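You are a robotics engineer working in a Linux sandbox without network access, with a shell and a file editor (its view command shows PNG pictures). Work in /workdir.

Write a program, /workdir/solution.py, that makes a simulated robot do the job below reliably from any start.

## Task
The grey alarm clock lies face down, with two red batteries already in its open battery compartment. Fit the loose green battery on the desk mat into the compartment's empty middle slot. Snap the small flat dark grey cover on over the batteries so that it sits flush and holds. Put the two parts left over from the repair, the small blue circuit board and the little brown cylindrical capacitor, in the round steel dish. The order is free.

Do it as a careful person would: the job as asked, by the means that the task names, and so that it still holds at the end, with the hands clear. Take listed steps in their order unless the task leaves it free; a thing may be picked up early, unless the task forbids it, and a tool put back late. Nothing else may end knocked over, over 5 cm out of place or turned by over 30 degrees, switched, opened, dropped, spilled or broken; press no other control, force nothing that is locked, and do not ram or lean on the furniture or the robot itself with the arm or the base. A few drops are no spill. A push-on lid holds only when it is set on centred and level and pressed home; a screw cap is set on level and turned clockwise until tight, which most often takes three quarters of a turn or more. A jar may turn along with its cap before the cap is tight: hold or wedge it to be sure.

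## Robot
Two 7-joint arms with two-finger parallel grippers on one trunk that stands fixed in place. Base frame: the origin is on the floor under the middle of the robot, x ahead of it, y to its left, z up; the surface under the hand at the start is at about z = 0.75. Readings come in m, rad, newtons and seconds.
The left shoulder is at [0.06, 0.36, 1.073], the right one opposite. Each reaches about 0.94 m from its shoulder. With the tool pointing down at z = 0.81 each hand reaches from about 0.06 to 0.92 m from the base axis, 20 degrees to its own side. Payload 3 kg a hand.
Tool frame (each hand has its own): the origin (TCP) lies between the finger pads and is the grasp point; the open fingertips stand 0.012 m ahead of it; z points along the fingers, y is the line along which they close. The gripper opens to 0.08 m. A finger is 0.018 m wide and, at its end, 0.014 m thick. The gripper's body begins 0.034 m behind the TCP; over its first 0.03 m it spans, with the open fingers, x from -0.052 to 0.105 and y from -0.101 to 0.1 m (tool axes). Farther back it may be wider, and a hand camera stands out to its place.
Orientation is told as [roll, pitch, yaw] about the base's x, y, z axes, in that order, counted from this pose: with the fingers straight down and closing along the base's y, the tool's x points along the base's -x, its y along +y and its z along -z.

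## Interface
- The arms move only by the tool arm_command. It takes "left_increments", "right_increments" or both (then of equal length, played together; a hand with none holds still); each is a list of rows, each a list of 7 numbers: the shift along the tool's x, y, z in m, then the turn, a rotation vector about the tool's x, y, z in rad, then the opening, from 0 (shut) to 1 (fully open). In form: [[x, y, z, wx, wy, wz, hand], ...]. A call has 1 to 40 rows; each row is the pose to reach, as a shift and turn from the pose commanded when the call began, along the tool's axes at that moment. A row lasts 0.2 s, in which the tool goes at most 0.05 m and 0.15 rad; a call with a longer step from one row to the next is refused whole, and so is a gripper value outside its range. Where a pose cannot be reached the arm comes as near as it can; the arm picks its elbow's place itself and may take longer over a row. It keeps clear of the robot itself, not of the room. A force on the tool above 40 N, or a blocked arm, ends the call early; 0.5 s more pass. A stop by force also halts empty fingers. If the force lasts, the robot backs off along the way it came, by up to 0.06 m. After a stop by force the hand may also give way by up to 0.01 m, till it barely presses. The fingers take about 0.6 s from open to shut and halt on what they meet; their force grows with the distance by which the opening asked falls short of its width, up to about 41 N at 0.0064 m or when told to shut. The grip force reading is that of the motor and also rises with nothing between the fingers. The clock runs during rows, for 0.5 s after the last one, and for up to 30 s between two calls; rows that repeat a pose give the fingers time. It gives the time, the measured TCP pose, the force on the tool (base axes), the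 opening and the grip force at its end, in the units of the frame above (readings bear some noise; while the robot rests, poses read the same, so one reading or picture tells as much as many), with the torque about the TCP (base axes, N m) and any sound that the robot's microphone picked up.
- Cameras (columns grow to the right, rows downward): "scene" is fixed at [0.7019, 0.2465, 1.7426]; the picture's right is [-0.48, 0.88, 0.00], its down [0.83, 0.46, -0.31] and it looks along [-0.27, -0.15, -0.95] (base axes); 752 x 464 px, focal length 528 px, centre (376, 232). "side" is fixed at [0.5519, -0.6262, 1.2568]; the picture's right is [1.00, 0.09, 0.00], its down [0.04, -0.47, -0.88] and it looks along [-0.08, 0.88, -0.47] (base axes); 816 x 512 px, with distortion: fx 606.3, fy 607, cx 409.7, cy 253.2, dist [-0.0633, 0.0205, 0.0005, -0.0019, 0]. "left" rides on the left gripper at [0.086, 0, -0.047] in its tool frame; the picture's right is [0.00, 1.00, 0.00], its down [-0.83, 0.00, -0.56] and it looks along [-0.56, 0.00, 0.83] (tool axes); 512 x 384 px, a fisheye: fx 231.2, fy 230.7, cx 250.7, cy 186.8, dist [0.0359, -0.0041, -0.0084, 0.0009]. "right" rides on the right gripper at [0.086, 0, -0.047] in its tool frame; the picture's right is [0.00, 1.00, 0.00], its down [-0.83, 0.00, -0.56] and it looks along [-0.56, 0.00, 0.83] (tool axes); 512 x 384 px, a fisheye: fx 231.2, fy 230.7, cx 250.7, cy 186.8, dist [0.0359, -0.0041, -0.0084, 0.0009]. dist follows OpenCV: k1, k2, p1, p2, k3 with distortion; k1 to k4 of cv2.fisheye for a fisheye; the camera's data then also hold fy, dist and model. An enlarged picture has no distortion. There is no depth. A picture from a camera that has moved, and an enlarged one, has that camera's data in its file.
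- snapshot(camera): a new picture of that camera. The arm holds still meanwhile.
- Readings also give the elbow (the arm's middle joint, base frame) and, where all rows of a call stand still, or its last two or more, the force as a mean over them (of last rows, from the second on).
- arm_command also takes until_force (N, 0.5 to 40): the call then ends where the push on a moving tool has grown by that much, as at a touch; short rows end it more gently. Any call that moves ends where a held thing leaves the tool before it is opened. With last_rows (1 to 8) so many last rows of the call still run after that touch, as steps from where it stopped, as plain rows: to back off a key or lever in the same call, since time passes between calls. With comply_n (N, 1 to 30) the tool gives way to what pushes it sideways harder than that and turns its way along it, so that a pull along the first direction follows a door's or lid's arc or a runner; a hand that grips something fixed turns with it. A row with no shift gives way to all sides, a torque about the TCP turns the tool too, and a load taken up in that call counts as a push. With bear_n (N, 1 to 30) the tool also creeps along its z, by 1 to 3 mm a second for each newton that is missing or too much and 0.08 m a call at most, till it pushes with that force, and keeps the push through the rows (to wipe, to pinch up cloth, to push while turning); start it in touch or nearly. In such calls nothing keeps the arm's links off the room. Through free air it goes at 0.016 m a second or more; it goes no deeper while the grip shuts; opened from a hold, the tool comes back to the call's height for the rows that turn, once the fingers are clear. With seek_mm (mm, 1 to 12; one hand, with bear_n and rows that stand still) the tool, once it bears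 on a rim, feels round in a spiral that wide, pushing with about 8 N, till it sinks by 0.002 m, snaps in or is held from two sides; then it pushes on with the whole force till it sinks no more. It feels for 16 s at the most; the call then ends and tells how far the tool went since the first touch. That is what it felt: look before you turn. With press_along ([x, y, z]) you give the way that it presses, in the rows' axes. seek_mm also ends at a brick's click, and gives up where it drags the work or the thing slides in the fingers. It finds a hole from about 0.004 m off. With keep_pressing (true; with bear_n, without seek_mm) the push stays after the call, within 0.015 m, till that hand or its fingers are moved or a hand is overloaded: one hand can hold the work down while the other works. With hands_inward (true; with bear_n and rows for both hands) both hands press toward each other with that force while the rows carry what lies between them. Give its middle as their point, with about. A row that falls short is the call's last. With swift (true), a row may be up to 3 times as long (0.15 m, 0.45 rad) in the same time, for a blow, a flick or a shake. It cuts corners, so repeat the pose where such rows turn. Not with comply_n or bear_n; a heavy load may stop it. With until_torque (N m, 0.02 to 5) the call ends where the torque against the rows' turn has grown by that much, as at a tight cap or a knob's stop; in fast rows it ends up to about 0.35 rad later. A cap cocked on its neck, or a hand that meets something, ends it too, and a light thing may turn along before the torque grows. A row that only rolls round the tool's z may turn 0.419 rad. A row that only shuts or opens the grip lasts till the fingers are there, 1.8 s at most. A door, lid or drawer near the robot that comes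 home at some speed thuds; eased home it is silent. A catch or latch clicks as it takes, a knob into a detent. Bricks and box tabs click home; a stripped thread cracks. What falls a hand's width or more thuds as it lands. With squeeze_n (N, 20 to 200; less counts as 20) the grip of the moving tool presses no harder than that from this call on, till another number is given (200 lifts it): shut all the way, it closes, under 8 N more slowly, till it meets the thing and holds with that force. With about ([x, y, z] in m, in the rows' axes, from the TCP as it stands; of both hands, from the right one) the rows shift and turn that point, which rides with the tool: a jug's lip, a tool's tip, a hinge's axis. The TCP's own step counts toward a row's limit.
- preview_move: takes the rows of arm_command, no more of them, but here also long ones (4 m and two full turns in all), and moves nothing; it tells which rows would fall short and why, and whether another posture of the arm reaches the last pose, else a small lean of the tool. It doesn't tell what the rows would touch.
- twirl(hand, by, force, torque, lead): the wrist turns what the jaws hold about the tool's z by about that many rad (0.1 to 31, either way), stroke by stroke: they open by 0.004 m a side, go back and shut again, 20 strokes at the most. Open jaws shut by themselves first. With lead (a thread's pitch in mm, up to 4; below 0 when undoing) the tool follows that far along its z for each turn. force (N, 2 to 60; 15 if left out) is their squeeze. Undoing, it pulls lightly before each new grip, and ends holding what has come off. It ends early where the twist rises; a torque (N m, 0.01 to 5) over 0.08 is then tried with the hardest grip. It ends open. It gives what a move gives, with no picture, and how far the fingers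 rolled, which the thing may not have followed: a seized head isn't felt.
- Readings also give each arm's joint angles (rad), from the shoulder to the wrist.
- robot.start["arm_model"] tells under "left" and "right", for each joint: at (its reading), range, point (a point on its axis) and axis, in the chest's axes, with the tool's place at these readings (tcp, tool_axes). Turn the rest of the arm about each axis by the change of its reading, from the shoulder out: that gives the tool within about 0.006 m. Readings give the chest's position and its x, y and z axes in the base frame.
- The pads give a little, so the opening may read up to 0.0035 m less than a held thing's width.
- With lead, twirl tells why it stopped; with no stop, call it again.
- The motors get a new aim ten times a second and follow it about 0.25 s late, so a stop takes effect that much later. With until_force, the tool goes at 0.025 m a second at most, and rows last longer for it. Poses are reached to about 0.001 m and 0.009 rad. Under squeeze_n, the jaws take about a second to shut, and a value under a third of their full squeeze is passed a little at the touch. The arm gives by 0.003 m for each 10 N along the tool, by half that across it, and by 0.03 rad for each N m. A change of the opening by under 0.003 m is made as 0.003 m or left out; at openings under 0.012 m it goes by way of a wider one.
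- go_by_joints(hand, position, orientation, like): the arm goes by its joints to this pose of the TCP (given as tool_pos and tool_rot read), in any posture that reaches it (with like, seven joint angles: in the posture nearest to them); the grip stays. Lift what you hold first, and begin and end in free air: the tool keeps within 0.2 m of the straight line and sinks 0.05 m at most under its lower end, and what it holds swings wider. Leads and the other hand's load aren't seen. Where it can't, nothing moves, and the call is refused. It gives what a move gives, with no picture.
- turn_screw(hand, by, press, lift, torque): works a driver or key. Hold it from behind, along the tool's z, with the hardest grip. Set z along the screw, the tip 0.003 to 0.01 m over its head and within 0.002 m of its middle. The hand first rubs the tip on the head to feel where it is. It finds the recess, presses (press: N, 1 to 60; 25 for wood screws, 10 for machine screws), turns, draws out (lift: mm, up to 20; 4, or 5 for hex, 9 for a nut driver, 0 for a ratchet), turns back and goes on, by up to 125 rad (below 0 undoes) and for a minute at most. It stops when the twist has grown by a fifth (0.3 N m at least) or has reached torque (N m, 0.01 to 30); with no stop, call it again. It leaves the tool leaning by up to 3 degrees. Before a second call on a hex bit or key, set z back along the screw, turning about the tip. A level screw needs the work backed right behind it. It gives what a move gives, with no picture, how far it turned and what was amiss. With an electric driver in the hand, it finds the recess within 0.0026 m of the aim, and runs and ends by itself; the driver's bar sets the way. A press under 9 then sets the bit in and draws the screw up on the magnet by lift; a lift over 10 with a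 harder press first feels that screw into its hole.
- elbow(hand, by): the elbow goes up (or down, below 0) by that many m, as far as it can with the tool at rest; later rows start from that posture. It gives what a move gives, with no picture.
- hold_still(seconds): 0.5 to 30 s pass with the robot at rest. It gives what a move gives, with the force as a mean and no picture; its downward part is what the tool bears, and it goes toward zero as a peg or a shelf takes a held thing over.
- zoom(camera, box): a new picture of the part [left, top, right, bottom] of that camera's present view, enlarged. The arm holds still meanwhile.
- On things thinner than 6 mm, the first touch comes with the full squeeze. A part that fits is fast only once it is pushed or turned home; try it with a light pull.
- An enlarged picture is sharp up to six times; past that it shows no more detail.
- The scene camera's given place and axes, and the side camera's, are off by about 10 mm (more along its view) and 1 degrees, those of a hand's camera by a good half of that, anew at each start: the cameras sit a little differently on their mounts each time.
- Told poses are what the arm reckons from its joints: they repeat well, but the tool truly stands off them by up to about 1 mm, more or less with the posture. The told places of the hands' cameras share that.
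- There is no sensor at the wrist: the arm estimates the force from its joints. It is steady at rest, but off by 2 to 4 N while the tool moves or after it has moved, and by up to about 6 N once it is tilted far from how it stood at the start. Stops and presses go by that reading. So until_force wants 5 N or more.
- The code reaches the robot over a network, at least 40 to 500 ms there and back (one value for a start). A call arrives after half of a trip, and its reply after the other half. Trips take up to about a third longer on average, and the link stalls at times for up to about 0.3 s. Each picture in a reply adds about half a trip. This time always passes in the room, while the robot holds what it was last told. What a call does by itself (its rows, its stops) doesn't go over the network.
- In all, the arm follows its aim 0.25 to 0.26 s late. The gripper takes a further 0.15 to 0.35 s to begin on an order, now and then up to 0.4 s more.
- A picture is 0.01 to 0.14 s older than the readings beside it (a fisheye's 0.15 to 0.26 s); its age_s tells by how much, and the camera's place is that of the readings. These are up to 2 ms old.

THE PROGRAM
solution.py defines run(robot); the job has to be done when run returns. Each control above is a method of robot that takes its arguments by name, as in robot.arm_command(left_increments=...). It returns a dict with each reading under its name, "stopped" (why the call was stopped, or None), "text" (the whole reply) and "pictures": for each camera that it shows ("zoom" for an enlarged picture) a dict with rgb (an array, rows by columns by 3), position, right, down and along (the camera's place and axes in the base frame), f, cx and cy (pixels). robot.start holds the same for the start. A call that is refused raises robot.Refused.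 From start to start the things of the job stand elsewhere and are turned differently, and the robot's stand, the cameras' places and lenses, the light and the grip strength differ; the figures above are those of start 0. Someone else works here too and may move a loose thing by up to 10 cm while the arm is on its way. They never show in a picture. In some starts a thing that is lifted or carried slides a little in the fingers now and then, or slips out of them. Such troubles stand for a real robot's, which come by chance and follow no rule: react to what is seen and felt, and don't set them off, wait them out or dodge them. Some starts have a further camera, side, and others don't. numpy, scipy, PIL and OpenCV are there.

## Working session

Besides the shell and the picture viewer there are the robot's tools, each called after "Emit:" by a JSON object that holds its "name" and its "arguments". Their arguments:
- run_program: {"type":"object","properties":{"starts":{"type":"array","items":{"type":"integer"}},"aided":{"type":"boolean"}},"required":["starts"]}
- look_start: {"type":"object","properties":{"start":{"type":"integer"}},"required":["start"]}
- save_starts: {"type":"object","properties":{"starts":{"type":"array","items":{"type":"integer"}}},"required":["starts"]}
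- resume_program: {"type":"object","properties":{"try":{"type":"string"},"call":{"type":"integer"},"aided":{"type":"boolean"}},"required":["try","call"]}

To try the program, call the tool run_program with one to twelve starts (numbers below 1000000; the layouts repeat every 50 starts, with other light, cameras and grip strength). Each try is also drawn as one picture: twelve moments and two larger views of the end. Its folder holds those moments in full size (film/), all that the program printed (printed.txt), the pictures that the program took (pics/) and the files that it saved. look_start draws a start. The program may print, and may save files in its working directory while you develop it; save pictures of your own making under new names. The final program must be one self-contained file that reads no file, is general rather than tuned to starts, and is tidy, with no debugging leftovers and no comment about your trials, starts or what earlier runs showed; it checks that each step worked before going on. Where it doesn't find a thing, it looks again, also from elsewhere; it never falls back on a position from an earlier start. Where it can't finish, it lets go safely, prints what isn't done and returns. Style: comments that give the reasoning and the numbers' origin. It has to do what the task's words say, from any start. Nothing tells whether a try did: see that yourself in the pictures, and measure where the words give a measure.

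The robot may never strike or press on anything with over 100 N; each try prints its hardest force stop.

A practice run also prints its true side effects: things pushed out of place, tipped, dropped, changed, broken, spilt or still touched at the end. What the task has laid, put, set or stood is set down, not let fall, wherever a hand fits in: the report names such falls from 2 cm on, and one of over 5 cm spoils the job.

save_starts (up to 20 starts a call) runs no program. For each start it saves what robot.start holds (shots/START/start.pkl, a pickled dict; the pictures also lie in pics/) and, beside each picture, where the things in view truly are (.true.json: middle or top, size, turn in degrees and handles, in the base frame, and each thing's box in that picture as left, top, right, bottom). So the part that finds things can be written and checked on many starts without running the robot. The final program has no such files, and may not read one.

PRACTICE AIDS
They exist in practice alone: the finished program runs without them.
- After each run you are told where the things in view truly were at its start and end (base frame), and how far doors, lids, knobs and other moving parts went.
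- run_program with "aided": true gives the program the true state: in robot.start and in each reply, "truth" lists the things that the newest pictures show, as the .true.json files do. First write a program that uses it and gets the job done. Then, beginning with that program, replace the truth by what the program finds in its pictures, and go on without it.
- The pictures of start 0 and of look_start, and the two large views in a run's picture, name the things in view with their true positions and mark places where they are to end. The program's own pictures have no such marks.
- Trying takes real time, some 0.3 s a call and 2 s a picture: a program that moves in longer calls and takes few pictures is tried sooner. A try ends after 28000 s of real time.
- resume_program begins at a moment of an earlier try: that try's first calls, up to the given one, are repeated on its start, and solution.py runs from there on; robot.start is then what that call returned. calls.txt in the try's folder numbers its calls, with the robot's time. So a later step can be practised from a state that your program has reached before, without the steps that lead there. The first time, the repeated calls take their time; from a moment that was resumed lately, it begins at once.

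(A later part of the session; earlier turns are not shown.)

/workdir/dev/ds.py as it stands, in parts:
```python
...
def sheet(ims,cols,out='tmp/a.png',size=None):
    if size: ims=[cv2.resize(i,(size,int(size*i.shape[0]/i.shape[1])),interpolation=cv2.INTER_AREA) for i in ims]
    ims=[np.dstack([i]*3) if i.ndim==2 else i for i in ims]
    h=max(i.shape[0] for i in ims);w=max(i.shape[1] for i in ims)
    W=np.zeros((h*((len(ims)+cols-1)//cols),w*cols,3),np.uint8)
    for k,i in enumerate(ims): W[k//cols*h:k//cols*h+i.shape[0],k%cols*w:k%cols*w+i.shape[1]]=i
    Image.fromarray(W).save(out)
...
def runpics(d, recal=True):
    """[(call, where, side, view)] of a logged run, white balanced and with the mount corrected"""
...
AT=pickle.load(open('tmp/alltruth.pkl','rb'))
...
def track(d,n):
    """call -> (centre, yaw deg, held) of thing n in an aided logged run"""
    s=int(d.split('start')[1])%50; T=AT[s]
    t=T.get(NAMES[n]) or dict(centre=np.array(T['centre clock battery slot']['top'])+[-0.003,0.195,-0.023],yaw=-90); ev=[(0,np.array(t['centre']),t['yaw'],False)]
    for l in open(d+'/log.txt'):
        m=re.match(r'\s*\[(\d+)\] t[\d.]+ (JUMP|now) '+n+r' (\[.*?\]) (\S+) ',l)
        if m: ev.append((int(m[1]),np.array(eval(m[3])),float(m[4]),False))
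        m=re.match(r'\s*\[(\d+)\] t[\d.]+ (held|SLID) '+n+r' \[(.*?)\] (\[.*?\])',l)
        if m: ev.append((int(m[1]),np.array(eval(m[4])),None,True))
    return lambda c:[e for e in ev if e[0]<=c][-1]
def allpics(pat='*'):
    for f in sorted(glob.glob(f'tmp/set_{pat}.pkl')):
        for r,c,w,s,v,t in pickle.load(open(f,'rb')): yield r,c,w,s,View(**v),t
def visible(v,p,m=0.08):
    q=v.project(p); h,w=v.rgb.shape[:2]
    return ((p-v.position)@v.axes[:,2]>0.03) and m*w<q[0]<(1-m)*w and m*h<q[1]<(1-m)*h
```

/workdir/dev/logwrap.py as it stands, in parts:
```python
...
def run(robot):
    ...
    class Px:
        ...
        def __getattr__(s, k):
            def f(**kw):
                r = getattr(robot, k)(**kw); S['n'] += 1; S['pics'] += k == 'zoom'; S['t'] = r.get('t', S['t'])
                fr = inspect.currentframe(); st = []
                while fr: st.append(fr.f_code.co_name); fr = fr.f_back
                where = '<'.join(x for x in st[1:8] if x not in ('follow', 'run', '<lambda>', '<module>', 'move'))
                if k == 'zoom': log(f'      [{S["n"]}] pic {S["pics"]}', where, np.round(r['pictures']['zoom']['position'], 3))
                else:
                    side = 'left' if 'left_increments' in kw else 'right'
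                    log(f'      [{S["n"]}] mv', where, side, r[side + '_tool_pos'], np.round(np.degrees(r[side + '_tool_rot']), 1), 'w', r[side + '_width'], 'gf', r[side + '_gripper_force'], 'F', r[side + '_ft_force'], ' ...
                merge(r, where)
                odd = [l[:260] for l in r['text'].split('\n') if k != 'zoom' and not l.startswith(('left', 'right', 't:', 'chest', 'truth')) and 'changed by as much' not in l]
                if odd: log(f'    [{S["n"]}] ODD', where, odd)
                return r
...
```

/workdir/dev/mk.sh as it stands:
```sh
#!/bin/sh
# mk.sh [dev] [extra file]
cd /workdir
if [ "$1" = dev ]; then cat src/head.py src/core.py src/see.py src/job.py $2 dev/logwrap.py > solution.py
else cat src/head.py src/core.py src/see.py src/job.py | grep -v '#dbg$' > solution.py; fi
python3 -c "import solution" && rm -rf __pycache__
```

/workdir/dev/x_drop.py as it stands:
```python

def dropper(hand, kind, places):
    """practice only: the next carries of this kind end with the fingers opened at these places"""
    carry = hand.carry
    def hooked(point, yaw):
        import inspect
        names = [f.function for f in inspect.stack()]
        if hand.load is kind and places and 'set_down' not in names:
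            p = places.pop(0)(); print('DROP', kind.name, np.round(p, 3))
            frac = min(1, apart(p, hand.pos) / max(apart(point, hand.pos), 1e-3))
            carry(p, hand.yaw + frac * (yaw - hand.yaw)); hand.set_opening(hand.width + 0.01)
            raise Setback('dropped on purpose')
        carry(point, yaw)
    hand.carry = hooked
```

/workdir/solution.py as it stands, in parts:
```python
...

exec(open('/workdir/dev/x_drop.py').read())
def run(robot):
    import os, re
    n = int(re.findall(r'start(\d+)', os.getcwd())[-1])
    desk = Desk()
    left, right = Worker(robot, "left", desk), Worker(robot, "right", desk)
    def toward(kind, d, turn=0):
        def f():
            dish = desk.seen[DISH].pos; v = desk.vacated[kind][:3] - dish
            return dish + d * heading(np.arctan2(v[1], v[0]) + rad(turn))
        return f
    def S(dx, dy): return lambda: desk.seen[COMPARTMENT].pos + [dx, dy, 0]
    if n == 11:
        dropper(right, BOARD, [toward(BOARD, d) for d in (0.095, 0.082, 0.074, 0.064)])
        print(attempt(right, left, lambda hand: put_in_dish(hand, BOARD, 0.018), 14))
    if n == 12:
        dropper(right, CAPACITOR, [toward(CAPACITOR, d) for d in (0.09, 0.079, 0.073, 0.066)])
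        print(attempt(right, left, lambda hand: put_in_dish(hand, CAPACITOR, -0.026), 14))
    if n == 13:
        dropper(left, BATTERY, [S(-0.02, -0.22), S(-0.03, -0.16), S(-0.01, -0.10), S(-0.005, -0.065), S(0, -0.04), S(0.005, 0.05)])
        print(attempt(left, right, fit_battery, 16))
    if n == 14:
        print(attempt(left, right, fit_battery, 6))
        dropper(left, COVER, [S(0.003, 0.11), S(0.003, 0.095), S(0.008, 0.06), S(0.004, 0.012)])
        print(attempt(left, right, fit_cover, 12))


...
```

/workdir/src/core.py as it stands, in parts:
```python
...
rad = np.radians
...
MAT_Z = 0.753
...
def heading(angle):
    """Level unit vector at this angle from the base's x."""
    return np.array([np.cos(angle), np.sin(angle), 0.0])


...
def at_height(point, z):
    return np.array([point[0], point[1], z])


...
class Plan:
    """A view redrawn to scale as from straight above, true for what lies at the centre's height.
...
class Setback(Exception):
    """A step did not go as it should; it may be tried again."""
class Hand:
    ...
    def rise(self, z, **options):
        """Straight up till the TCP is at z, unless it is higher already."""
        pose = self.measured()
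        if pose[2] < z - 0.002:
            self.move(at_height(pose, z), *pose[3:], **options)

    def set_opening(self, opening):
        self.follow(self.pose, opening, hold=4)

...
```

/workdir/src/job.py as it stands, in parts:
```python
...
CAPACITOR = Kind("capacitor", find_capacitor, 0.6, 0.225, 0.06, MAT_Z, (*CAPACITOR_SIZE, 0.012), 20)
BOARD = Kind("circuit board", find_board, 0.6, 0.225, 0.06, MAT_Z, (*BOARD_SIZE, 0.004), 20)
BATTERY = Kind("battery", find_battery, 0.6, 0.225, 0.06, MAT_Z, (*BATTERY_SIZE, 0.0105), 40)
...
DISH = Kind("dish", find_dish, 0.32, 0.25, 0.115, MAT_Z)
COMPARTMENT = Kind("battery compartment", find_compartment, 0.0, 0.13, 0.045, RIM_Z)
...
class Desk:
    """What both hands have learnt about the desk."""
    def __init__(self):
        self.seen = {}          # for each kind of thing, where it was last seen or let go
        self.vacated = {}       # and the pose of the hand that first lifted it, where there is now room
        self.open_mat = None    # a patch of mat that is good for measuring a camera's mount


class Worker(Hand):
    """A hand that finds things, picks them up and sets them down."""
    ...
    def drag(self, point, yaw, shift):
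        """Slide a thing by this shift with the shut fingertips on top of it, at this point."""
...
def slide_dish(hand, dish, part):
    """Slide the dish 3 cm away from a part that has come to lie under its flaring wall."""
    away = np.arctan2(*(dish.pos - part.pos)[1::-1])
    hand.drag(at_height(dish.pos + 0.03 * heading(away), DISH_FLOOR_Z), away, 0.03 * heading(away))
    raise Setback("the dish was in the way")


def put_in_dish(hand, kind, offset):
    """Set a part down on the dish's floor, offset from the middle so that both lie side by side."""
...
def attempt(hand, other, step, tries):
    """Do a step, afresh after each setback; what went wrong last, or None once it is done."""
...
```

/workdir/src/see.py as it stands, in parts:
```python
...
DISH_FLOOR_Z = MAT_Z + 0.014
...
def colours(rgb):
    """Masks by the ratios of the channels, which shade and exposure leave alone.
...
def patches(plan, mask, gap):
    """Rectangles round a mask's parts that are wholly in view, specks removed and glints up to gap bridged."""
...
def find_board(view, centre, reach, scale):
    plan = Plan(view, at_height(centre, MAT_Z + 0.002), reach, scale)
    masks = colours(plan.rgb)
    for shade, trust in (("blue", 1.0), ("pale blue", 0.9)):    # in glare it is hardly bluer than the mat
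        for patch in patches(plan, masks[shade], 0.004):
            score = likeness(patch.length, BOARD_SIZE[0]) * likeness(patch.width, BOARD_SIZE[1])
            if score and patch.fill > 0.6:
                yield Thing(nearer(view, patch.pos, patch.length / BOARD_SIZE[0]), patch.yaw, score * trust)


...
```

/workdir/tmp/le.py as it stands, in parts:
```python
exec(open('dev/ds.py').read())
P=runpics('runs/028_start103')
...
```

```bash
cd /workdir; cat > tmp/gr.py <<'E'
exec(open('dev/ds.py').read())
out=[];ims=[]
def greens(v,c,reach,scale):
    plan = Plan(v, at_height(c, MAT_Z + 0.002), reach, scale)
    return [(p,plan) for p in patches(plan, colours(plan.rgb)['green'], 0.004) if p.length>0.02 and p.width>0.015]
for r,c,w,s,v,t in allpics():
    st=int(r.split('start')[1])%50; p=np.array(AT[st]['centre clock battery slot']['top'])+[-0.054,0.014,-0.022]
    if visible(v,p,0.1) and v.position[2]>0.9:
        G=[g for g,_ in greens(v,p,0.05,0.0008 if v.position[2]>1.03 else 0.0003)]
        print(r,c,w[:40],[(round(g.length*1000),round(g.width*1000),round(g.fill,2)) for g in G])
        if len(ims)<6 and G and c%2: ims.append(Plan(v,p,0.05,0.0003).rgb)
for c,w,s,v in runpics('runs/030_start11'):
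    p=np.array([0.517,-0.161,0.756])
    if 80<c<200 and visible(v,p,0.1):
        G=[g for g,_ in greens(v,p,0.05,0.0008 if v.position[2]>1.03 else 0.0003)]
        print('FLIP',c,w[:40],[(round(g.length*1000),round(g.width*1000),round(g.fill,2),np.round(g.pos,3)) for g in G])
sheet(ims,3)
E
python3 tmp/gr.py | grep -av " fit "| cut -c1-140
```

```text
023_start0 163 picture<look<survey<prepare [(46, 17, np.float64(0.82))]
023_start0 165 picture<look<survey<prepare [(47, 18, np.float64(0.8))]
023_start0 184 picture<look<close_look<locate<battery_i []
023_start0 251 picture<look<close_look<locate<battery_i []
023_start0 336 picture<look<close_look<fit_cover []
023_start0 354 picture<look<close_look<fit_cover [(45, 15, np.float64(0.83))]
023_start2 95 picture<look<survey<prepare [(47, 17, np.float64(0.86))]
023_start2 97 picture<look<survey<prepare [(46, 18, np.float64(0.82))]
023_start2 208 picture<look<close_look<fit_cover []
023_start2 223 picture<look<close_look<fit_cover []
023_start34 120 picture<look<survey<prepare [(46, 17, np.float64(0.83))]
023_start34 265 picture<look<close_look<fit_cover []
023_start49 98 picture<look<survey<prepare [(47, 17, np.float64(0.8))]
023_start49 100 picture<look<survey<prepare [(47, 18, np.float64(0.8))]
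023_start49 225 picture<look<close_look<fit_cover [(44, 15, np.float64(0.82))]
023_start9 111 picture<look<survey<prepare [(47, 17, np.float64(0.83))]
023_start9 113 picture<look<survey<prepare [(47, 17, np.float64(0.8))]
023_start9 240 picture<look<leads<locate<fit_cover [(46, 17, np.float64(0.84))]
023_start9 245 picture<look<survey<leads<locate<fit_cov [(48, 20, np.float64(0.7))]
023_start9 247 picture<look<survey<leads<locate<fit_cov [(47, 17, np.float64(0.82))]
023_start9 254 picture<look<underside<pick<fit_cover [(45, 35, np.float64(0.42))]
023_start9 284 picture<look<leads<locate<fit_cover [(46, 17, np.float64(0.85))]
023_start9 289 picture<look<survey<leads<locate<fit_cov [(48, 18, np.float64(0.78))]
023_start9 291 picture<look<survey<leads<locate<fit_cov [(46, 17, np.float64(0.84))]
023_start9 306 picture<look<survey<leads<locate<fit_cov [(48, 17, np.float64(0.83))]
023_start9 308 picture<look<survey<leads<locate<fit_cov [(47, 18, np.float64(0.78))]
023_start9 320 picture<look<survey<leads<locate<fit_cov [(47, 17, np.float64(0.86))]
024_start0 99 picture<look<survey<prepare<attempt [(46, 17, np.float64(0.82))]
024_start0 101 picture<look<survey<prepare<attempt [(47, 18, np.float64(0.8))]
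024_start0 176 picture<look<close_look<locate<battery_i []
024_start0 238 picture<look<close_look<locate<fit_cover []
024_start0 240 picture<look<close_look<locate<fit_cover []
024_start0 259 picture<look<close_look<locate<fit_cover []
024_start0 277 picture<look<close_look<locate<fit_cover []
024_start10 88 picture<look<survey<prepare<attempt [(46, 17, np.float64(0.84))]
024_start10 90 picture<look<survey<prepare<attempt [(46, 18, np.float64(0.78))]
024_start10 220 picture<look<close_look<locate<fit_cover [(44, 15, np.float64(0.82))]
024_start18 77 picture<look<survey<prepare<attempt [(46, 17, np.float64(0.85))]
024_start18 79 picture<look<survey<prepare<attempt [(47, 17, np.float64(0.8))]
024_start18 192 picture<look<close_look<locate<fit_cover []
024_start18 210 picture<look<close_look<locate<fit_cover []
024_start26 81 picture<look<survey<prepare<attempt [(46, 16, np.float64(0.87))]
024_start26 83 picture<look<survey<prepare<attempt [(47, 17, np.float64(0.8))]
024_start26 196 picture<look<close_look<locate<fit_cover []
024_start26 211 picture<look<close_look<locate<fit_cover [(44, 15, np.float64(0.83))]
024_start27 86 picture<look<survey<prepare<attempt [(47, 17, np.float64(0.8))]
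024_start27 88 picture<look<survey<prepare<attempt [(47, 17, np.float64(0.77))]
024_start27 204 picture<look<close_look<locate<fit_cover []
024_start27 219 picture<look<close_look<locate<fit_cover []
024_start9 177 picture<look<survey<prepare<attempt [(47, 17, np.float64(0.83))]
024_start9 179 picture<look<survey<prepare<attempt [(47, 17, np.float64(0.81))]
024_start9 291 picture<look<close_look<locate<fit_cover []
024_start9 304 picture<look<close_look<locate<fit_cover []
FLIP 85 picture<look<close_look<locate<put_in_di [(44, 29, np.float64(0.7), array([ 0.515, -0.161,  0.755]))]
FLIP 87 picture<look<close_look<locate<put_in_di [(44, 34, np.float64(0.97), array([ 0.518, -0.16 ,  0.755]))]
FLIP 89 picture<look<close_look<locate<put_in_di [(44, 35, np.float64(0.97), array([ 0.518, -0.159,  0.755]))]
FLIP 91 picture<look<leads<locate<put_in_dish<at [(46, 36, np.float64(0.93), array([ 0.518, -0.16 ,  0.755]))]
FLIP 93 picture<look<survey<leads<locate<put_in_ [(47, 36, np.float64(0.93), array([ 0.518, -0.16 ,  0.755]))]
FLIP 95 picture<look<survey<leads<locate<put_in_ [(46, 27, np.float64(0.74), array([ 0.514, -0.162,  0.755]))]
FLIP 97 picture<look<survey<leads<locate<put_in_ [(46, 36, np.float64(0.91), array([ 0.518, -0.16 ,  0.755]))]
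FLIP 99 picture<look<survey<leads<locate<put_in_ [(46, 24, np.float64(0.71), array([ 0.512, -0.161,  0.755]))]
FLIP 102 picture<look<survey<leads<locate<put_in_ [(46, 36, np.float64(0.95), array([ 0.518, -0.16 ,  0.755]))]
FLIP 104 picture<look<survey<leads<locate<put_in_ [(46, 31, np.float64(0.83), array([ 0.516, -0.161,  0.755]))]
FLIP 114 picture<look<close_look<locate<put_in_di [(44, 33, np.float64(0.96), array([ 0.517, -0.16 ,  0.755]))]
FLIP 116 picture<look<close_look<locate<put_in_di [(44, 34, np.float64(0.97), array([ 0.517, -0.16 ,  0.755]))]
FLIP 118 picture<look<close_look<locate<put_in_di [(44, 34, np.float64(0.97), array([ 0.518, -0.159,  0.755]))]
FLIP 120 picture<look<leads<locate<put_in_dish<at [(46, 36, np.float64(0.94), array([ 0.518, -0.16 ,  0.755]))]
FLIP 122 picture<look<survey<leads<locate<put_in_ [(46, 36, np.float64(0.94), array([ 0.518, -0.16 ,  0.755]))]
FLIP 124 picture<look<survey<leads<locate<put_in_ [(46, 35, np.float64(0.91), array([ 0.518, -0.161,  0.755]))]
FLIP 126 picture<look<survey<leads<locate<put_in_ [(46, 36, np.float64(0.93), array([ 0.518, -0.16 ,  0.755]))]
FLIP 128 picture<look<survey<leads<locate<put_in_ [(46, 34, np.float64(0.77), array([ 0.517, -0.16 ,  0.755]))]
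FLIP 131 picture<look<survey<leads<locate<put_in_ [(46, 36, np.float64(0.95), array([ 0.518, -0.16 ,  0.755]))]
FLIP 133 picture<look<survey<leads<locate<put_in_ [(46, 35, np.float64(0.94), array([ 0.518, -0.161,  0.755]))]
FLIP 144 picture<look<close_look<locate<put_in_di [(44, 33, np.float64(0.96), array([ 0.517, -0.16 ,  0.755]))]
FLIP 148 picture<look<close_look<locate<put_in_di [(44, 33, np.float64(0.98), array([ 0.518, -0.159,  0.755]))]
FLIP 150 picture<look<close_look<locate<put_in_di [(44, 34, np.float64(0.98), array([ 0.518, -0.159,  0.755]))]
FLIP 152 picture<look<leads<locate<put_in_dish<at [(46, 35, np.float64(0.94), array([ 0.517, -0.16 ,  0.755]))]
FLIP 154 picture<look<survey<leads<locate<put_in_ [(46, 36, np.float64(0.94), array([ 0.518, -0.16 ,  0.755]))]
FLIP 156 picture<look<survey<leads<locate<put_in_ [(46, 34, np.float64(0.94), array([ 0.518, -0.16 ,  0.755]))]
FLIP 158 picture<look<survey<leads<locate<put_in_ [(46, 35, np.float64(0.93), array([ 0.517, -0.16 ,  0.755]))]
FLIP 160 picture<look<survey<leads<locate<put_in_ [(46, 35, np.float64(0.94), array([ 0.518, -0.159,  0.755]))]
FLIP 163 picture<look<survey<leads<locate<put_in_ [(46, 36, np.float64(0.95), array([ 0.518, -0.16 ,  0.755]))]
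FLIP 165 picture<look<survey<leads<locate<put_in_ [(46, 35, np.float64(0.94), array([ 0.518, -0.161,  0.755]))]
FLIP 181 picture<look<close_look<locate<put_in_di [(44, 33, np.float64(0.98), array([ 0.517, -0.159,  0.755]))]
FLIP 183 picture<look<close_look<locate<put_in_di [(44, 34, np.float64(0.98), array([ 0.517, -0.159,  0.755]))]
FLIP 185 picture<look<leads<locate<put_in_dish<at [(46, 35, np.float64(0.95), array([ 0.517, -0.16 ,  0.755]))]
FLIP 187 picture<look<survey<leads<locate<put_in_ [(46, 36, np.float64(0.94), array([ 0.518, -0.16 ,  0.755]))]
FLIP 189 picture<look<survey<leads<locate<put_in_ [(46, 35, np.float64(0.94), array([ 0.518, -0.161,  0.755]))]
FLIP 191 picture<look<survey<leads<locate<put_in_ [(46, 35, np.float64(0.93), array([ 0.517, -0.16 ,  0.755]))]
FLIP 193 picture<look<survey<leads<locate<put_in_ [(46, 35, np.float64(0.93), array([ 0.517, -0.16 ,  0.755]))]
FLIP 196 picture<look<survey<leads<locate<put_in_ [(46, 36, np.float64(0.95), array([ 0.518, -0.16 ,  0.755]))]
FLIP 198 picture<look<survey<leads<locate<put_in_ [(46, 35, np.float64(0.94), array([ 0.519, -0.161,  0.755]))]
```

View /workdir/tmp/a.png

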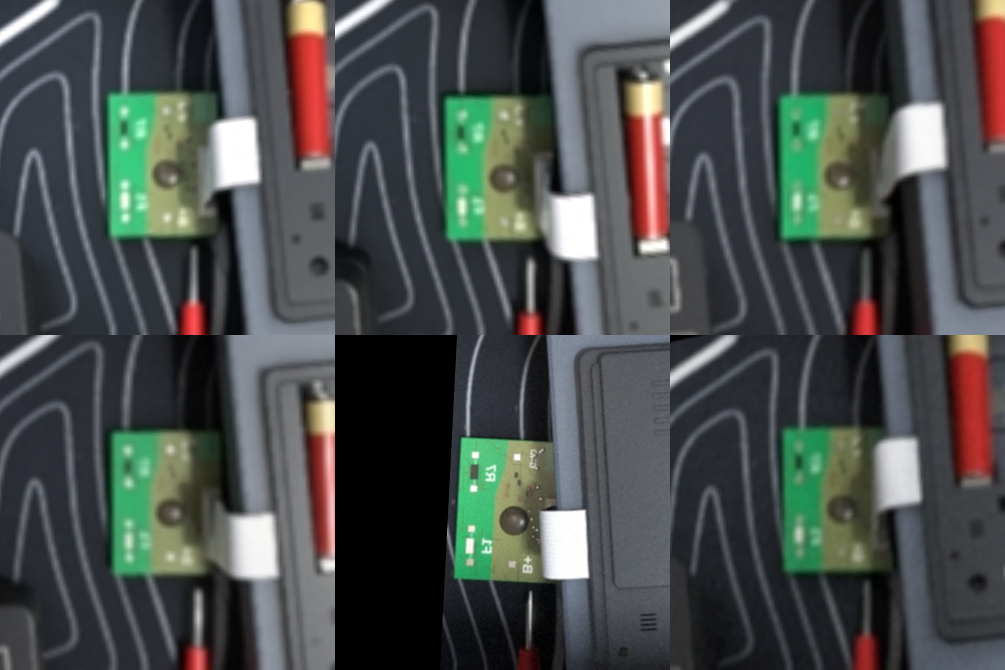

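```bash
cd /workdir; python3 - <<'E'
p='src/see.py'; s=open(p).read()
s=s.replace("""    for shade, trust in (("blue", 1.0), ("pale blue", 0.9)):    # in glare it is hardly bluer than the mat
""","""    # In glare it is hardly bluer than the mat. Its underside is all green, the clock's own board only half.
    for shade, trust in (("blue", 1.0), ("pale blue", 0.9), ("green", 0.85)):
""")
open(p,'w').write(s)
p='src/job.py'; s=open(p).read()
s=s.replace('''    """Slide the dish 3 cm away from a part that has come to lie under its flaring wall."""
    away = np.arctan2(*(dish.pos - part.pos)[1::-1])
    hand.drag(at_height(dish.pos + 0.03 * heading(away), DISH_FLOOR_Z), away, 0.03 * heading(away))
    raise Setback("the dish was in the way")
''','''    """Slide the dish away from a part that has come to lie under its flaring wall, but never far in all."""
    if hand.desk.dish_slides < 2:
        hand.desk.dish_slides += 1
        away = np.arctan2(*(dish.pos - part.pos)[1::-1])
        hand.drag(at_height(dish.pos + 0.015 * heading(away), DISH_FLOOR_Z), away, 0.024 * heading(away))
        raise Setback("the dish was in the way")
''')
s=s.replace("""        self.open_mat = None    # a patch of mat that is good for measuring a camera's mount
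""","""        self.open_mat = None    # a patch of mat that is good for measuring a camera's mount
        self.dish_slides = 0
""")
open(p,'w').write(s)
p='dev/x_drop.py'; s=open(p).read()
s=s.replace("hand.set_opening(hand.width + 0.01)\n","hand.set_opening(hand.width + 0.01); hand.rise(hand.pos[2] + 0.02); hand.set_opening(0.0)\n")
open(p,'w').write(s)
E
cat > dev/x_t1.py <<'E'

exec(open('/workdir/dev/x_drop.py').read())
def run(robot):
    import os, re
    n = int(re.findall(r'start(\d+)', os.getcwd())[-1])
    desk = Desk()
    left, right = Worker(robot, "left", desk), Worker(robot, "right", desk)
    def toward(kind, d, turn=0):
        def f():
            dish = desk.seen[DISH].pos; v = desk.vacated[kind][:3] - dish
            return dish + d * heading(np.arctan2(v[1], v[0]) + rad(turn))
        return f
    def S(dx, dy): return lambda: desk.seen[COMPARTMENT].pos + [dx, dy, 0]
    def go(hand, other, step):
        for k in range(9):
            t = attempt(hand, other, step, 1); print('RESULT', t)
            if t is None or 'nowhere' in t: break
    if n == 15:
        dropper(right, BOARD, [toward(BOARD, d) for d in (0.082, 0.076, 0.07)])
        go(right, left, lambda hand: put_in_dish(hand, BOARD, 0.018))
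    if n == 16:
        dropper(right, CAPACITOR, [toward(CAPACITOR, d) for d in (0.079, 0.073)])
        go(right, left, lambda hand: put_in_dish(hand, CAPACITOR, -0.026))
    if n == 17:
        dropper(left, BATTERY, [S(0.005, 0.05), S(0.001, 0.003), S(0, -0.04)])
        go(left, right, fit_battery)
    if n == 19:
        dropper(left, BATTERY, [S(-0.01, -0.10), S(-0.005, -0.062)])
        go(left, right, fit_battery)
E
sed -i "s/and 'changed by as much' not in l/and 'changed by as much' not in l and 'stops so far' not in l/" dev/logwrap.py
dev/mk.sh dev dev/x_t1.py
```

```text
(no output)
```

Emit:
{"name": "run_program", "arguments": {"starts": [15,16,17,19], "aided": true}}

```text
start 15: the program ran to its end; ended at 137 s after 113 calls; force stops 0; side effects: none; picture: runs/031_start15/film.png
truly, at the start (base frame, m): small battery middle [0.407, -0.199, 0.758], turned 59.0 degrees; centre clock battery slot top [0.553, 0.225, 0.779], turned -95.0 degrees; alarm clock middle [0.555, 0.246, 0.772], turned -95.0 degrees; salvaged circuit board middle [0.421, -0.116, 0.757], turned -133.0 degrees; steel parts dish middle [0.63, -0.1, 0.774], turned -90.0 degrees; capacitor middle [0.442, -0.036, 0.759], turned -76.0 degrees; monitor power button middle [0.87, -0.027, 0.963], slid to -0.0 (shut 0.0, open 0.002); test lead plug middle [0.435, 0.276, 0.787], turned -5.0 degrees; test lead plug middle [0.436, 0.29, 0.787], turned -5.0 degrees; small battery middle [0.541, 0.227, 0.785], turned -92.0 degrees; ribbon cable middle [0.517, 0.246, 0.777], its own corners [[0.514, 0.254, 0.762], [0.514, 0.237, 0.762], [0.527, 0.237, 0.788], [0.528, 0.254, 0.788]], 53% lying open; centre battery spring middle [0.555, 0.249, 0.784], slid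 to -0.0 (shut 0.0, open 0.003); small battery middle [0.564, 0.224, 0.785], turned -92.0 degrees; range dial middle [0.431, 0.325, 0.783], turned to 135.0 degrees (shut 0.0, open 270.0); keypad enter key middle [0.618, 0.037, 0.782], slid to -0.0 (shut 0.0, open 0.004); clock circuit board middle [0.499, 0.239, 0.757], turned -90.0 degrees
truly, at the end (base frame, m): small battery middle [0.407, -0.199, 0.758], turned 59.0 degrees; centre clock battery slot top [0.553, 0.225, 0.779], turned -95.0 degrees; alarm clock middle [0.555, 0.246, 0.772], turned -95.0 degrees; salvaged circuit board middle [0.591, -0.1, 0.771], turned -180.0 degrees; steel parts dish middle [0.63, -0.1, 0.774], turned -90.0 degrees; capacitor middle [0.442, -0.036, 0.759], turned -76.0 degrees; keypad plus key middle [0.656, 0.036, 0.782], slid to -0.0 (shut 0.0, open 0.004); keypad minus key middle [0.684, 0.035, 0.782], slid to -0.0 (shut 0.0, open 0.004); keypad enter key middle [0.618, 0.037, 0.782], slid to -0.0 (shut 0.0, open 0.004); keypad nine key middle [0.666, 0.055, 0.782], slid to -0.0 (shut 0.0, open 0.004); keypad six key middle [0.647, 0.055, 0.782], slid to -0.0 (shut 0.0, open 0.004); keypad star key middle [0.685, 0.054, 0.782], slid to -0.0 (shut 0.0, open 0.004); keypad three key middle [0.628, 0.056, 0.782], slid to -0.0 (shut 0.0, open 0.004); keypad period key middle [0.609, 0.056, 0.782], slid to -0.0 (shut 0.0, open 0.004); keypad eight key middle [0.666, 0.074, 0.782], slid to -0.0 (shut 0.0, open 0.004); keypad five key middle [0.647, 0.074, 0.782], slid to -0.0 (shut 0.0, open 0.004)
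truly, parts that move: monitor power button slides from 0 (shut) to 2 (open) mm: -0 at the start, -0 to -0 on the way, -0 at the end; centre battery spring slides from 0 (shut) to 3 (open) mm: -0 at the start, -0 to -0 on the way, -0 at the end; range dial turns from 0 (shut) to 270 (open) degrees: 135 at the start, 135 to 135 on the way, 135 at the end; keypad enter key slides from 0 (shut) to 4 (open) mm: -0 at the start, -0 to -0 on the way, -0 at the end; ctrl key slides from 0 (shut) to 4 (open) mm: -0 at the start, -0 to -0 on the way, -0 at the end; sys key slides from 0 (shut) to 4 (open) mm: -0 at the start, -0 to -0 on the way, -0 at the end; keypad plus key slides from 0 (shut) to 4 (open) mm: -0 at the start, -0 to -0 on the way, -0 at the end; alt key slides from 0 (shut) to 4 (open) mm: -0 at the start, -0 to -0 on the way, -0 at the end

start 16: the program ran to its end; ended at 172 s after 144 calls; force stops 0; side effects: none; picture: runs/031_start16/film.png
truly, at the start (base frame, m): small battery middle [0.483, -0.009, 0.758], turned -22.0 degrees; centre clock battery slot top [0.603, 0.225, 0.779], turned -95.0 degrees; alarm clock middle [0.605, 0.246, 0.772], turned -95.0 degrees; salvaged circuit board middle [0.474, -0.174, 0.757], turned 134.0 degrees; steel parts dish middle [0.672, -0.119, 0.774], turned 52.0 degrees; capacitor middle [0.532, -0.061, 0.759], turned -114.0 degrees; test lead plug middle [0.486, 0.29, 0.787], turned -5.0 degrees; test lead plug middle [0.485, 0.276, 0.787], turned -5.0 degrees; range dial middle [0.481, 0.325, 0.783], turned to 135.0 degrees (shut 0.0, open 270.0); multimeter middle [0.481, 0.329, 0.766], turned -5.0 degrees; ribbon cable middle [0.567, 0.246, 0.777], its own corners [[0.564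, 0.254, 0.762], [0.564, 0.237, 0.762], [0.577, 0.237, 0.788], [0.578, 0.254, 0.788]], 53% lying open; test probe middle [0.557, 0.321, 0.759], turned -88.0 degrees; small battery middle [0.591, 0.227, 0.785], turned -92.0 degrees; clock circuit board middle [0.549, 0.239, 0.757], turned -90.0 degrees; small battery middle [0.614, 0.224, 0.785], turned -92.0 degrees; test probe middle [0.474, 0.151, 0.759], turned 79.0 degrees
truly, at the end (base frame, m): small battery middle [0.483, -0.009, 0.758], turned -22.0 degrees; centre clock battery slot top [0.603, 0.225, 0.779], turned -95.0 degrees; alarm clock middle [0.605, 0.246, 0.772], turned -95.0 degrees; salvaged circuit board middle [0.474, -0.174, 0.757], turned 134.0 degrees; steel parts dish middle [0.713, -0.131, 0.774], turned 52.0 degrees; capacitor middle [0.687, -0.124, 0.773], turned -86.0 degrees; keypad enter key middle [0.668, 0.037, 0.782], slid to -0.0 (shut 0.0, open 0.004); keypad plus key middle [0.706, 0.036, 0.782], slid to -0.0 (shut 0.0, open 0.004); keypad period key middle [0.659, 0.056, 0.782], slid to -0.0 (shut 0.0, open 0.004); keypad minus key middle [0.734, 0.035, 0.782], slid to -0.0 (shut 0.0, open 0.004); keypad three key middle [0.678, 0.056, 0.782], slid to -0.0 (shut 0.0, open 0.004); menu mouse button middle [0.585, 0.044, 0.775], slid to -0.0 (shut 0.0, open 0.001); keypad six key middle [0.697, 0.055, 0.782], slid to -0.0 (shut 0.0, open 0.004); keypad nine key middle [0.716, 0.054, 0.782], slid to -0.0 (shut 0.0, open 0.004); scroll wheel middle [0.581, 0.06, 0.777], turned to -0.0 degrees (shut 0.0, open 360.0); keypad star key middle [0.735, 0.054, 0.782], slid to -0.0 (shut 0.0, open 0.004)
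truly, parts that move: range dial turns from 0 (shut) to 270 (open) degrees: 135 at the start, 135 to 135 on the way, 135 at the end; menu mouse button slides from 0 (shut) to 1 (open) mm: -0 at the start, -0 to -0 on the way, -0 at the end; scroll wheel turns from 0 (shut) to 360 (open) degrees: -0 at the start, -0 to -0 on the way, -0 at the end; keypad enter key slides from 0 (shut) to 4 (open) mm: -0 at the start, -0 to -0 on the way, -0 at the end; monitor power button slides from 0 (shut) to 2 (open) mm: -0 at the start, -0 to -0 on the way, -0 at the end; keypad plus key slides from 0 (shut) to 4 (open) mm: -0 at the start, -0 to -0 on the way, -0 at the end; keypad minus key slides from 0 (shut) to 4 (open) mm: -0 at the start, -0 to -0 on the way, -0 at the end; keypad six key slides from 0 (shut) to 4 (open) mm: -0 at the start, -0 to -0 on the way, -0 at the end

start 17: the program ran to its end; ended at 339 s after 279 calls; force stops 0; side effects: none; picture: runs/031_start17/film.png
truly, at the start (base frame, m): small battery middle [0.44, -0.141, 0.758], turned -106.0 degrees; centre clock battery slot top [0.553, 0.225, 0.779], turned -95.0 degrees; alarm clock middle [0.555, 0.246, 0.772], turned -95.0 degrees; salvaged circuit board middle [0.508, -0.169, 0.757], turned -120.0 degrees; steel parts dish middle [0.63, -0.1, 0.774], turned -90.0 degrees; capacitor middle [0.513, -0.02, 0.759], turned 64.0 degrees; keypad enter key middle [0.618, 0.037, 0.782], slid to -0.0 (shut 0.0, open 0.004); keypad plus key middle [0.656, 0.036, 0.782], slid to -0.0 (shut 0.0, open 0.004); test lead plug middle [0.436, 0.29, 0.787], turned -5.0 degrees; keypad period key middle [0.609, 0.056, 0.782], slid to -0.0 (shut 0.0, open 0.004); test lead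 plug middle [0.435, 0.277, 0.787], turned -5.0 degrees; keypad three key middle [0.628, 0.056, 0.782], slid to -0.0 (shut 0.0, open 0.004); range dial middle [0.431, 0.325, 0.783], turned to 135.0 degrees (shut 0.0, open 270.0); menu mouse button middle [0.535, 0.044, 0.775], slid to -0.0 (shut 0.0, open 0.001); keypad minus key middle [0.684, 0.035, 0.782], slid to -0.0 (shut 0.0, open 0.004); keypad six key middle [0.647, 0.055, 0.782], slid to -0.0 (shut 0.0, open 0.004)
truly, at the end (base frame, m): small battery middle [0.57, 0.233, 0.79], turned -110.0 degrees; centre clock battery slot top [0.566, 0.23, 0.779], turned -92.0 degrees; alarm clock middle [0.566, 0.25, 0.772], turned -92.0 degrees; salvaged circuit board middle [0.508, -0.169, 0.757], turned -120.0 degrees; steel parts dish middle [0.62, -0.158, 0.774], turned -90.0 degrees; capacitor middle [0.513, -0.02, 0.759], turned 64.0 degrees; small battery middle [0.578, 0.23, 0.784], turned -92.0 degrees; small battery middle [0.554, 0.231, 0.784], turned -92.0 degrees; rear battery spring middle [0.576, 0.205, 0.784], slid to 0.0011 (shut 0.0, open 0.003); near battery spring middle [0.553, 0.206, 0.784], slid to 0.0011 (shut 0.0, open 0.003); centre battery spring middle [0.567, 0.253, 0.784], slid to -0.0 (shut 0.0, open 0.003); fn key middle [0.618, 0.231, 0.782], slid to -0.0 (shut 0.0, open 0.004); menu key middle [0.617, 0.207, 0.782], slid to -0.0 (shut 0.0, open 0.004); ribbon cable middle [0.527, 0.249, 0.777], its own corners [[0.519, 0.257, 0.762], [0.519, 0.24, 0.762], [0.539, 0.24, 0.788], [0.539, 0.257, 0.788]], 73% lying open; second alt key middle [0.619, 0.255, 0.782], slid to -0.0 (shut 0.0, open 0.004); second ctrl key middle [0.616, 0.183, 0.782], slid to -0.0 (shut 0.0, open 0.004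)
truly, parts that move: keypad enter key slides from 0 (shut) to 4 (open) mm: -0 at the start, -0 to -0 on the way, -0 at the end; keypad plus key slides from 0 (shut) to 4 (open) mm: -0 at the start, -0 to -0 on the way, -0 at the end; keypad period key slides from 0 (shut) to 4 (open) mm: -0 at the start, -0 to -0 on the way, -0 at the end; keypad three key slides from 0 (shut) to 4 (open) mm: -0 at the start, -0 to -0 on the way, -0 at the end; range dial turns from 0 (shut) to 270 (open) degrees: 135 at the start, 135 to 135 on the way, 135 at the end; menu mouse button slides from 0 (shut) to 1 (open) mm: -0 at the start, -0 to -0 on the way, -0 at the end; keypad minus key slides from 0 (shut) to 4 (open) mm: -0 at the start, -0 to -0 on the way, -0 at the end; keypad six key slides from 0 (shut) to 4 (open) mm: -0 at the start, -0 to -0 on the way, -0 at the end

start 19: the program ran to its end; ended at 318 s after 206 calls; force stops 0; side effects: none; picture: runs/031_start19/film.png
truly, at the start (base frame, m): small battery middle [0.531, -0.106, 0.758], turned 160.0 degrees; centre clock battery slot top [0.603, 0.225, 0.779], turned -95.0 degrees; alarm clock middle [0.605, 0.246, 0.772], turned -95.0 degrees; salvaged circuit board middle [0.552, -0.188, 0.757], turned 29.0 degrees; steel parts dish middle [0.68, -0.1, 0.774], turned -90.0 degrees; capacitor middle [0.544, -0.01, 0.759], turned 114.0 degrees; plastic jug middle [0.634, -0.363, 0.818], turned -10.0 degrees; test lead plug middle [0.485, 0.277, 0.787], turned -5.0 degrees; test lead plug middle [0.486, 0.29, 0.787], turned -5.0 degrees; range dial middle [0.481, 0.325, 0.783], turned to 135.0 degrees (shut 0.0, open 270.0); ribbon cable middle [0.567, 0.246, 0.777], its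 own corners [[0.564, 0.254, 0.762], [0.564, 0.237, 0.762], [0.577, 0.238, 0.788], [0.578, 0.255, 0.788]], 53% lying open; small battery middle [0.591, 0.227, 0.785], turned -92.0 degrees; small battery middle [0.614, 0.225, 0.785], turned -92.0 degrees; multimeter middle [0.481, 0.329, 0.766], turned -5.0 degrees; clock circuit board middle [0.549, 0.24, 0.757], turned -90.0 degrees; flat brush middle [0.579, 0.157, 0.774], turned 171.0 degrees
truly, at the end (base frame, m): small battery middle [0.604, 0.228, 0.784], turned -95.0 degrees; centre clock battery slot top [0.604, 0.228, 0.779], turned -95.0 degrees; alarm clock middle [0.606, 0.249, 0.772], turned -95.0 degrees; salvaged circuit board middle [0.552, -0.188, 0.757], turned 29.0 degrees; steel parts dish middle [0.68, -0.1, 0.774], turned -90.0 degrees; capacitor middle [0.544, -0.01, 0.759], turned 114.0 degrees; rear battery spring middle [0.613, 0.203, 0.784], slid to 0.0012 (shut 0.0, open 0.003); near battery spring middle [0.591, 0.206, 0.784], slid to 0.0011 (shut 0.0, open 0.003); flat brush middle [0.579, 0.157, 0.774], turned 171.0 degrees; left key middle [0.662, 0.156, 0.782], slid to -0.0 (shut 0.0, open 0.004); down key middle [0.661, 0.137, 0.782], slid to -0.0 (shut 0.0, open 0.004); second ctrl key middle [0.663, 0.183, 0.782], slid to -0.0 (shut 0.0, open 0.004); small battery middle [0.615, 0.228, 0.784], turned -95.0 degrees; small battery middle [0.592, 0.23, 0.784], turned -95.0 degrees; right key middle [0.661, 0.118, 0.782], slid to -0.0 (shut 0.0, open 0.004); menu key middle [0.663, 0.206, 0.782], slid to -0.0 (shut 0.0, open 0.004)
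truly, parts that move: range dial turns from 0 (shut) to 270 (open) degrees: 135 at the start, 135 to 135 on the way, 135 at the end; sys key slides from 0 (shut) to 4 (open) mm: -0 at the start, -0 to -0 on the way, -0 at the end; alt key slides from 0 (shut) to 4 (open) mm: -0 at the start, -0 to -0 on the way, -0 at the end; ctrl key slides from 0 (shut) to 4 (open) mm: -0 at the start, -0 to -0 on the way, -0 at the end; shift key slides from 0 (shut) to 4 (open) mm: -0 at the start, -0 to -0 on the way, -0 at the end; z key slides from 0 (shut) to 4 (open) mm: -0 at the start, -0 to -0 on the way, -0 at the end; x key slides from 0 (shut) to 4 (open) mm: -0 at the start, -0 to -0 on the way, -0 at the end; a key slides from 0 (shut) to 4 (open) mm: -0 at the start, -0 to -0 on the way, -0 at the end
```

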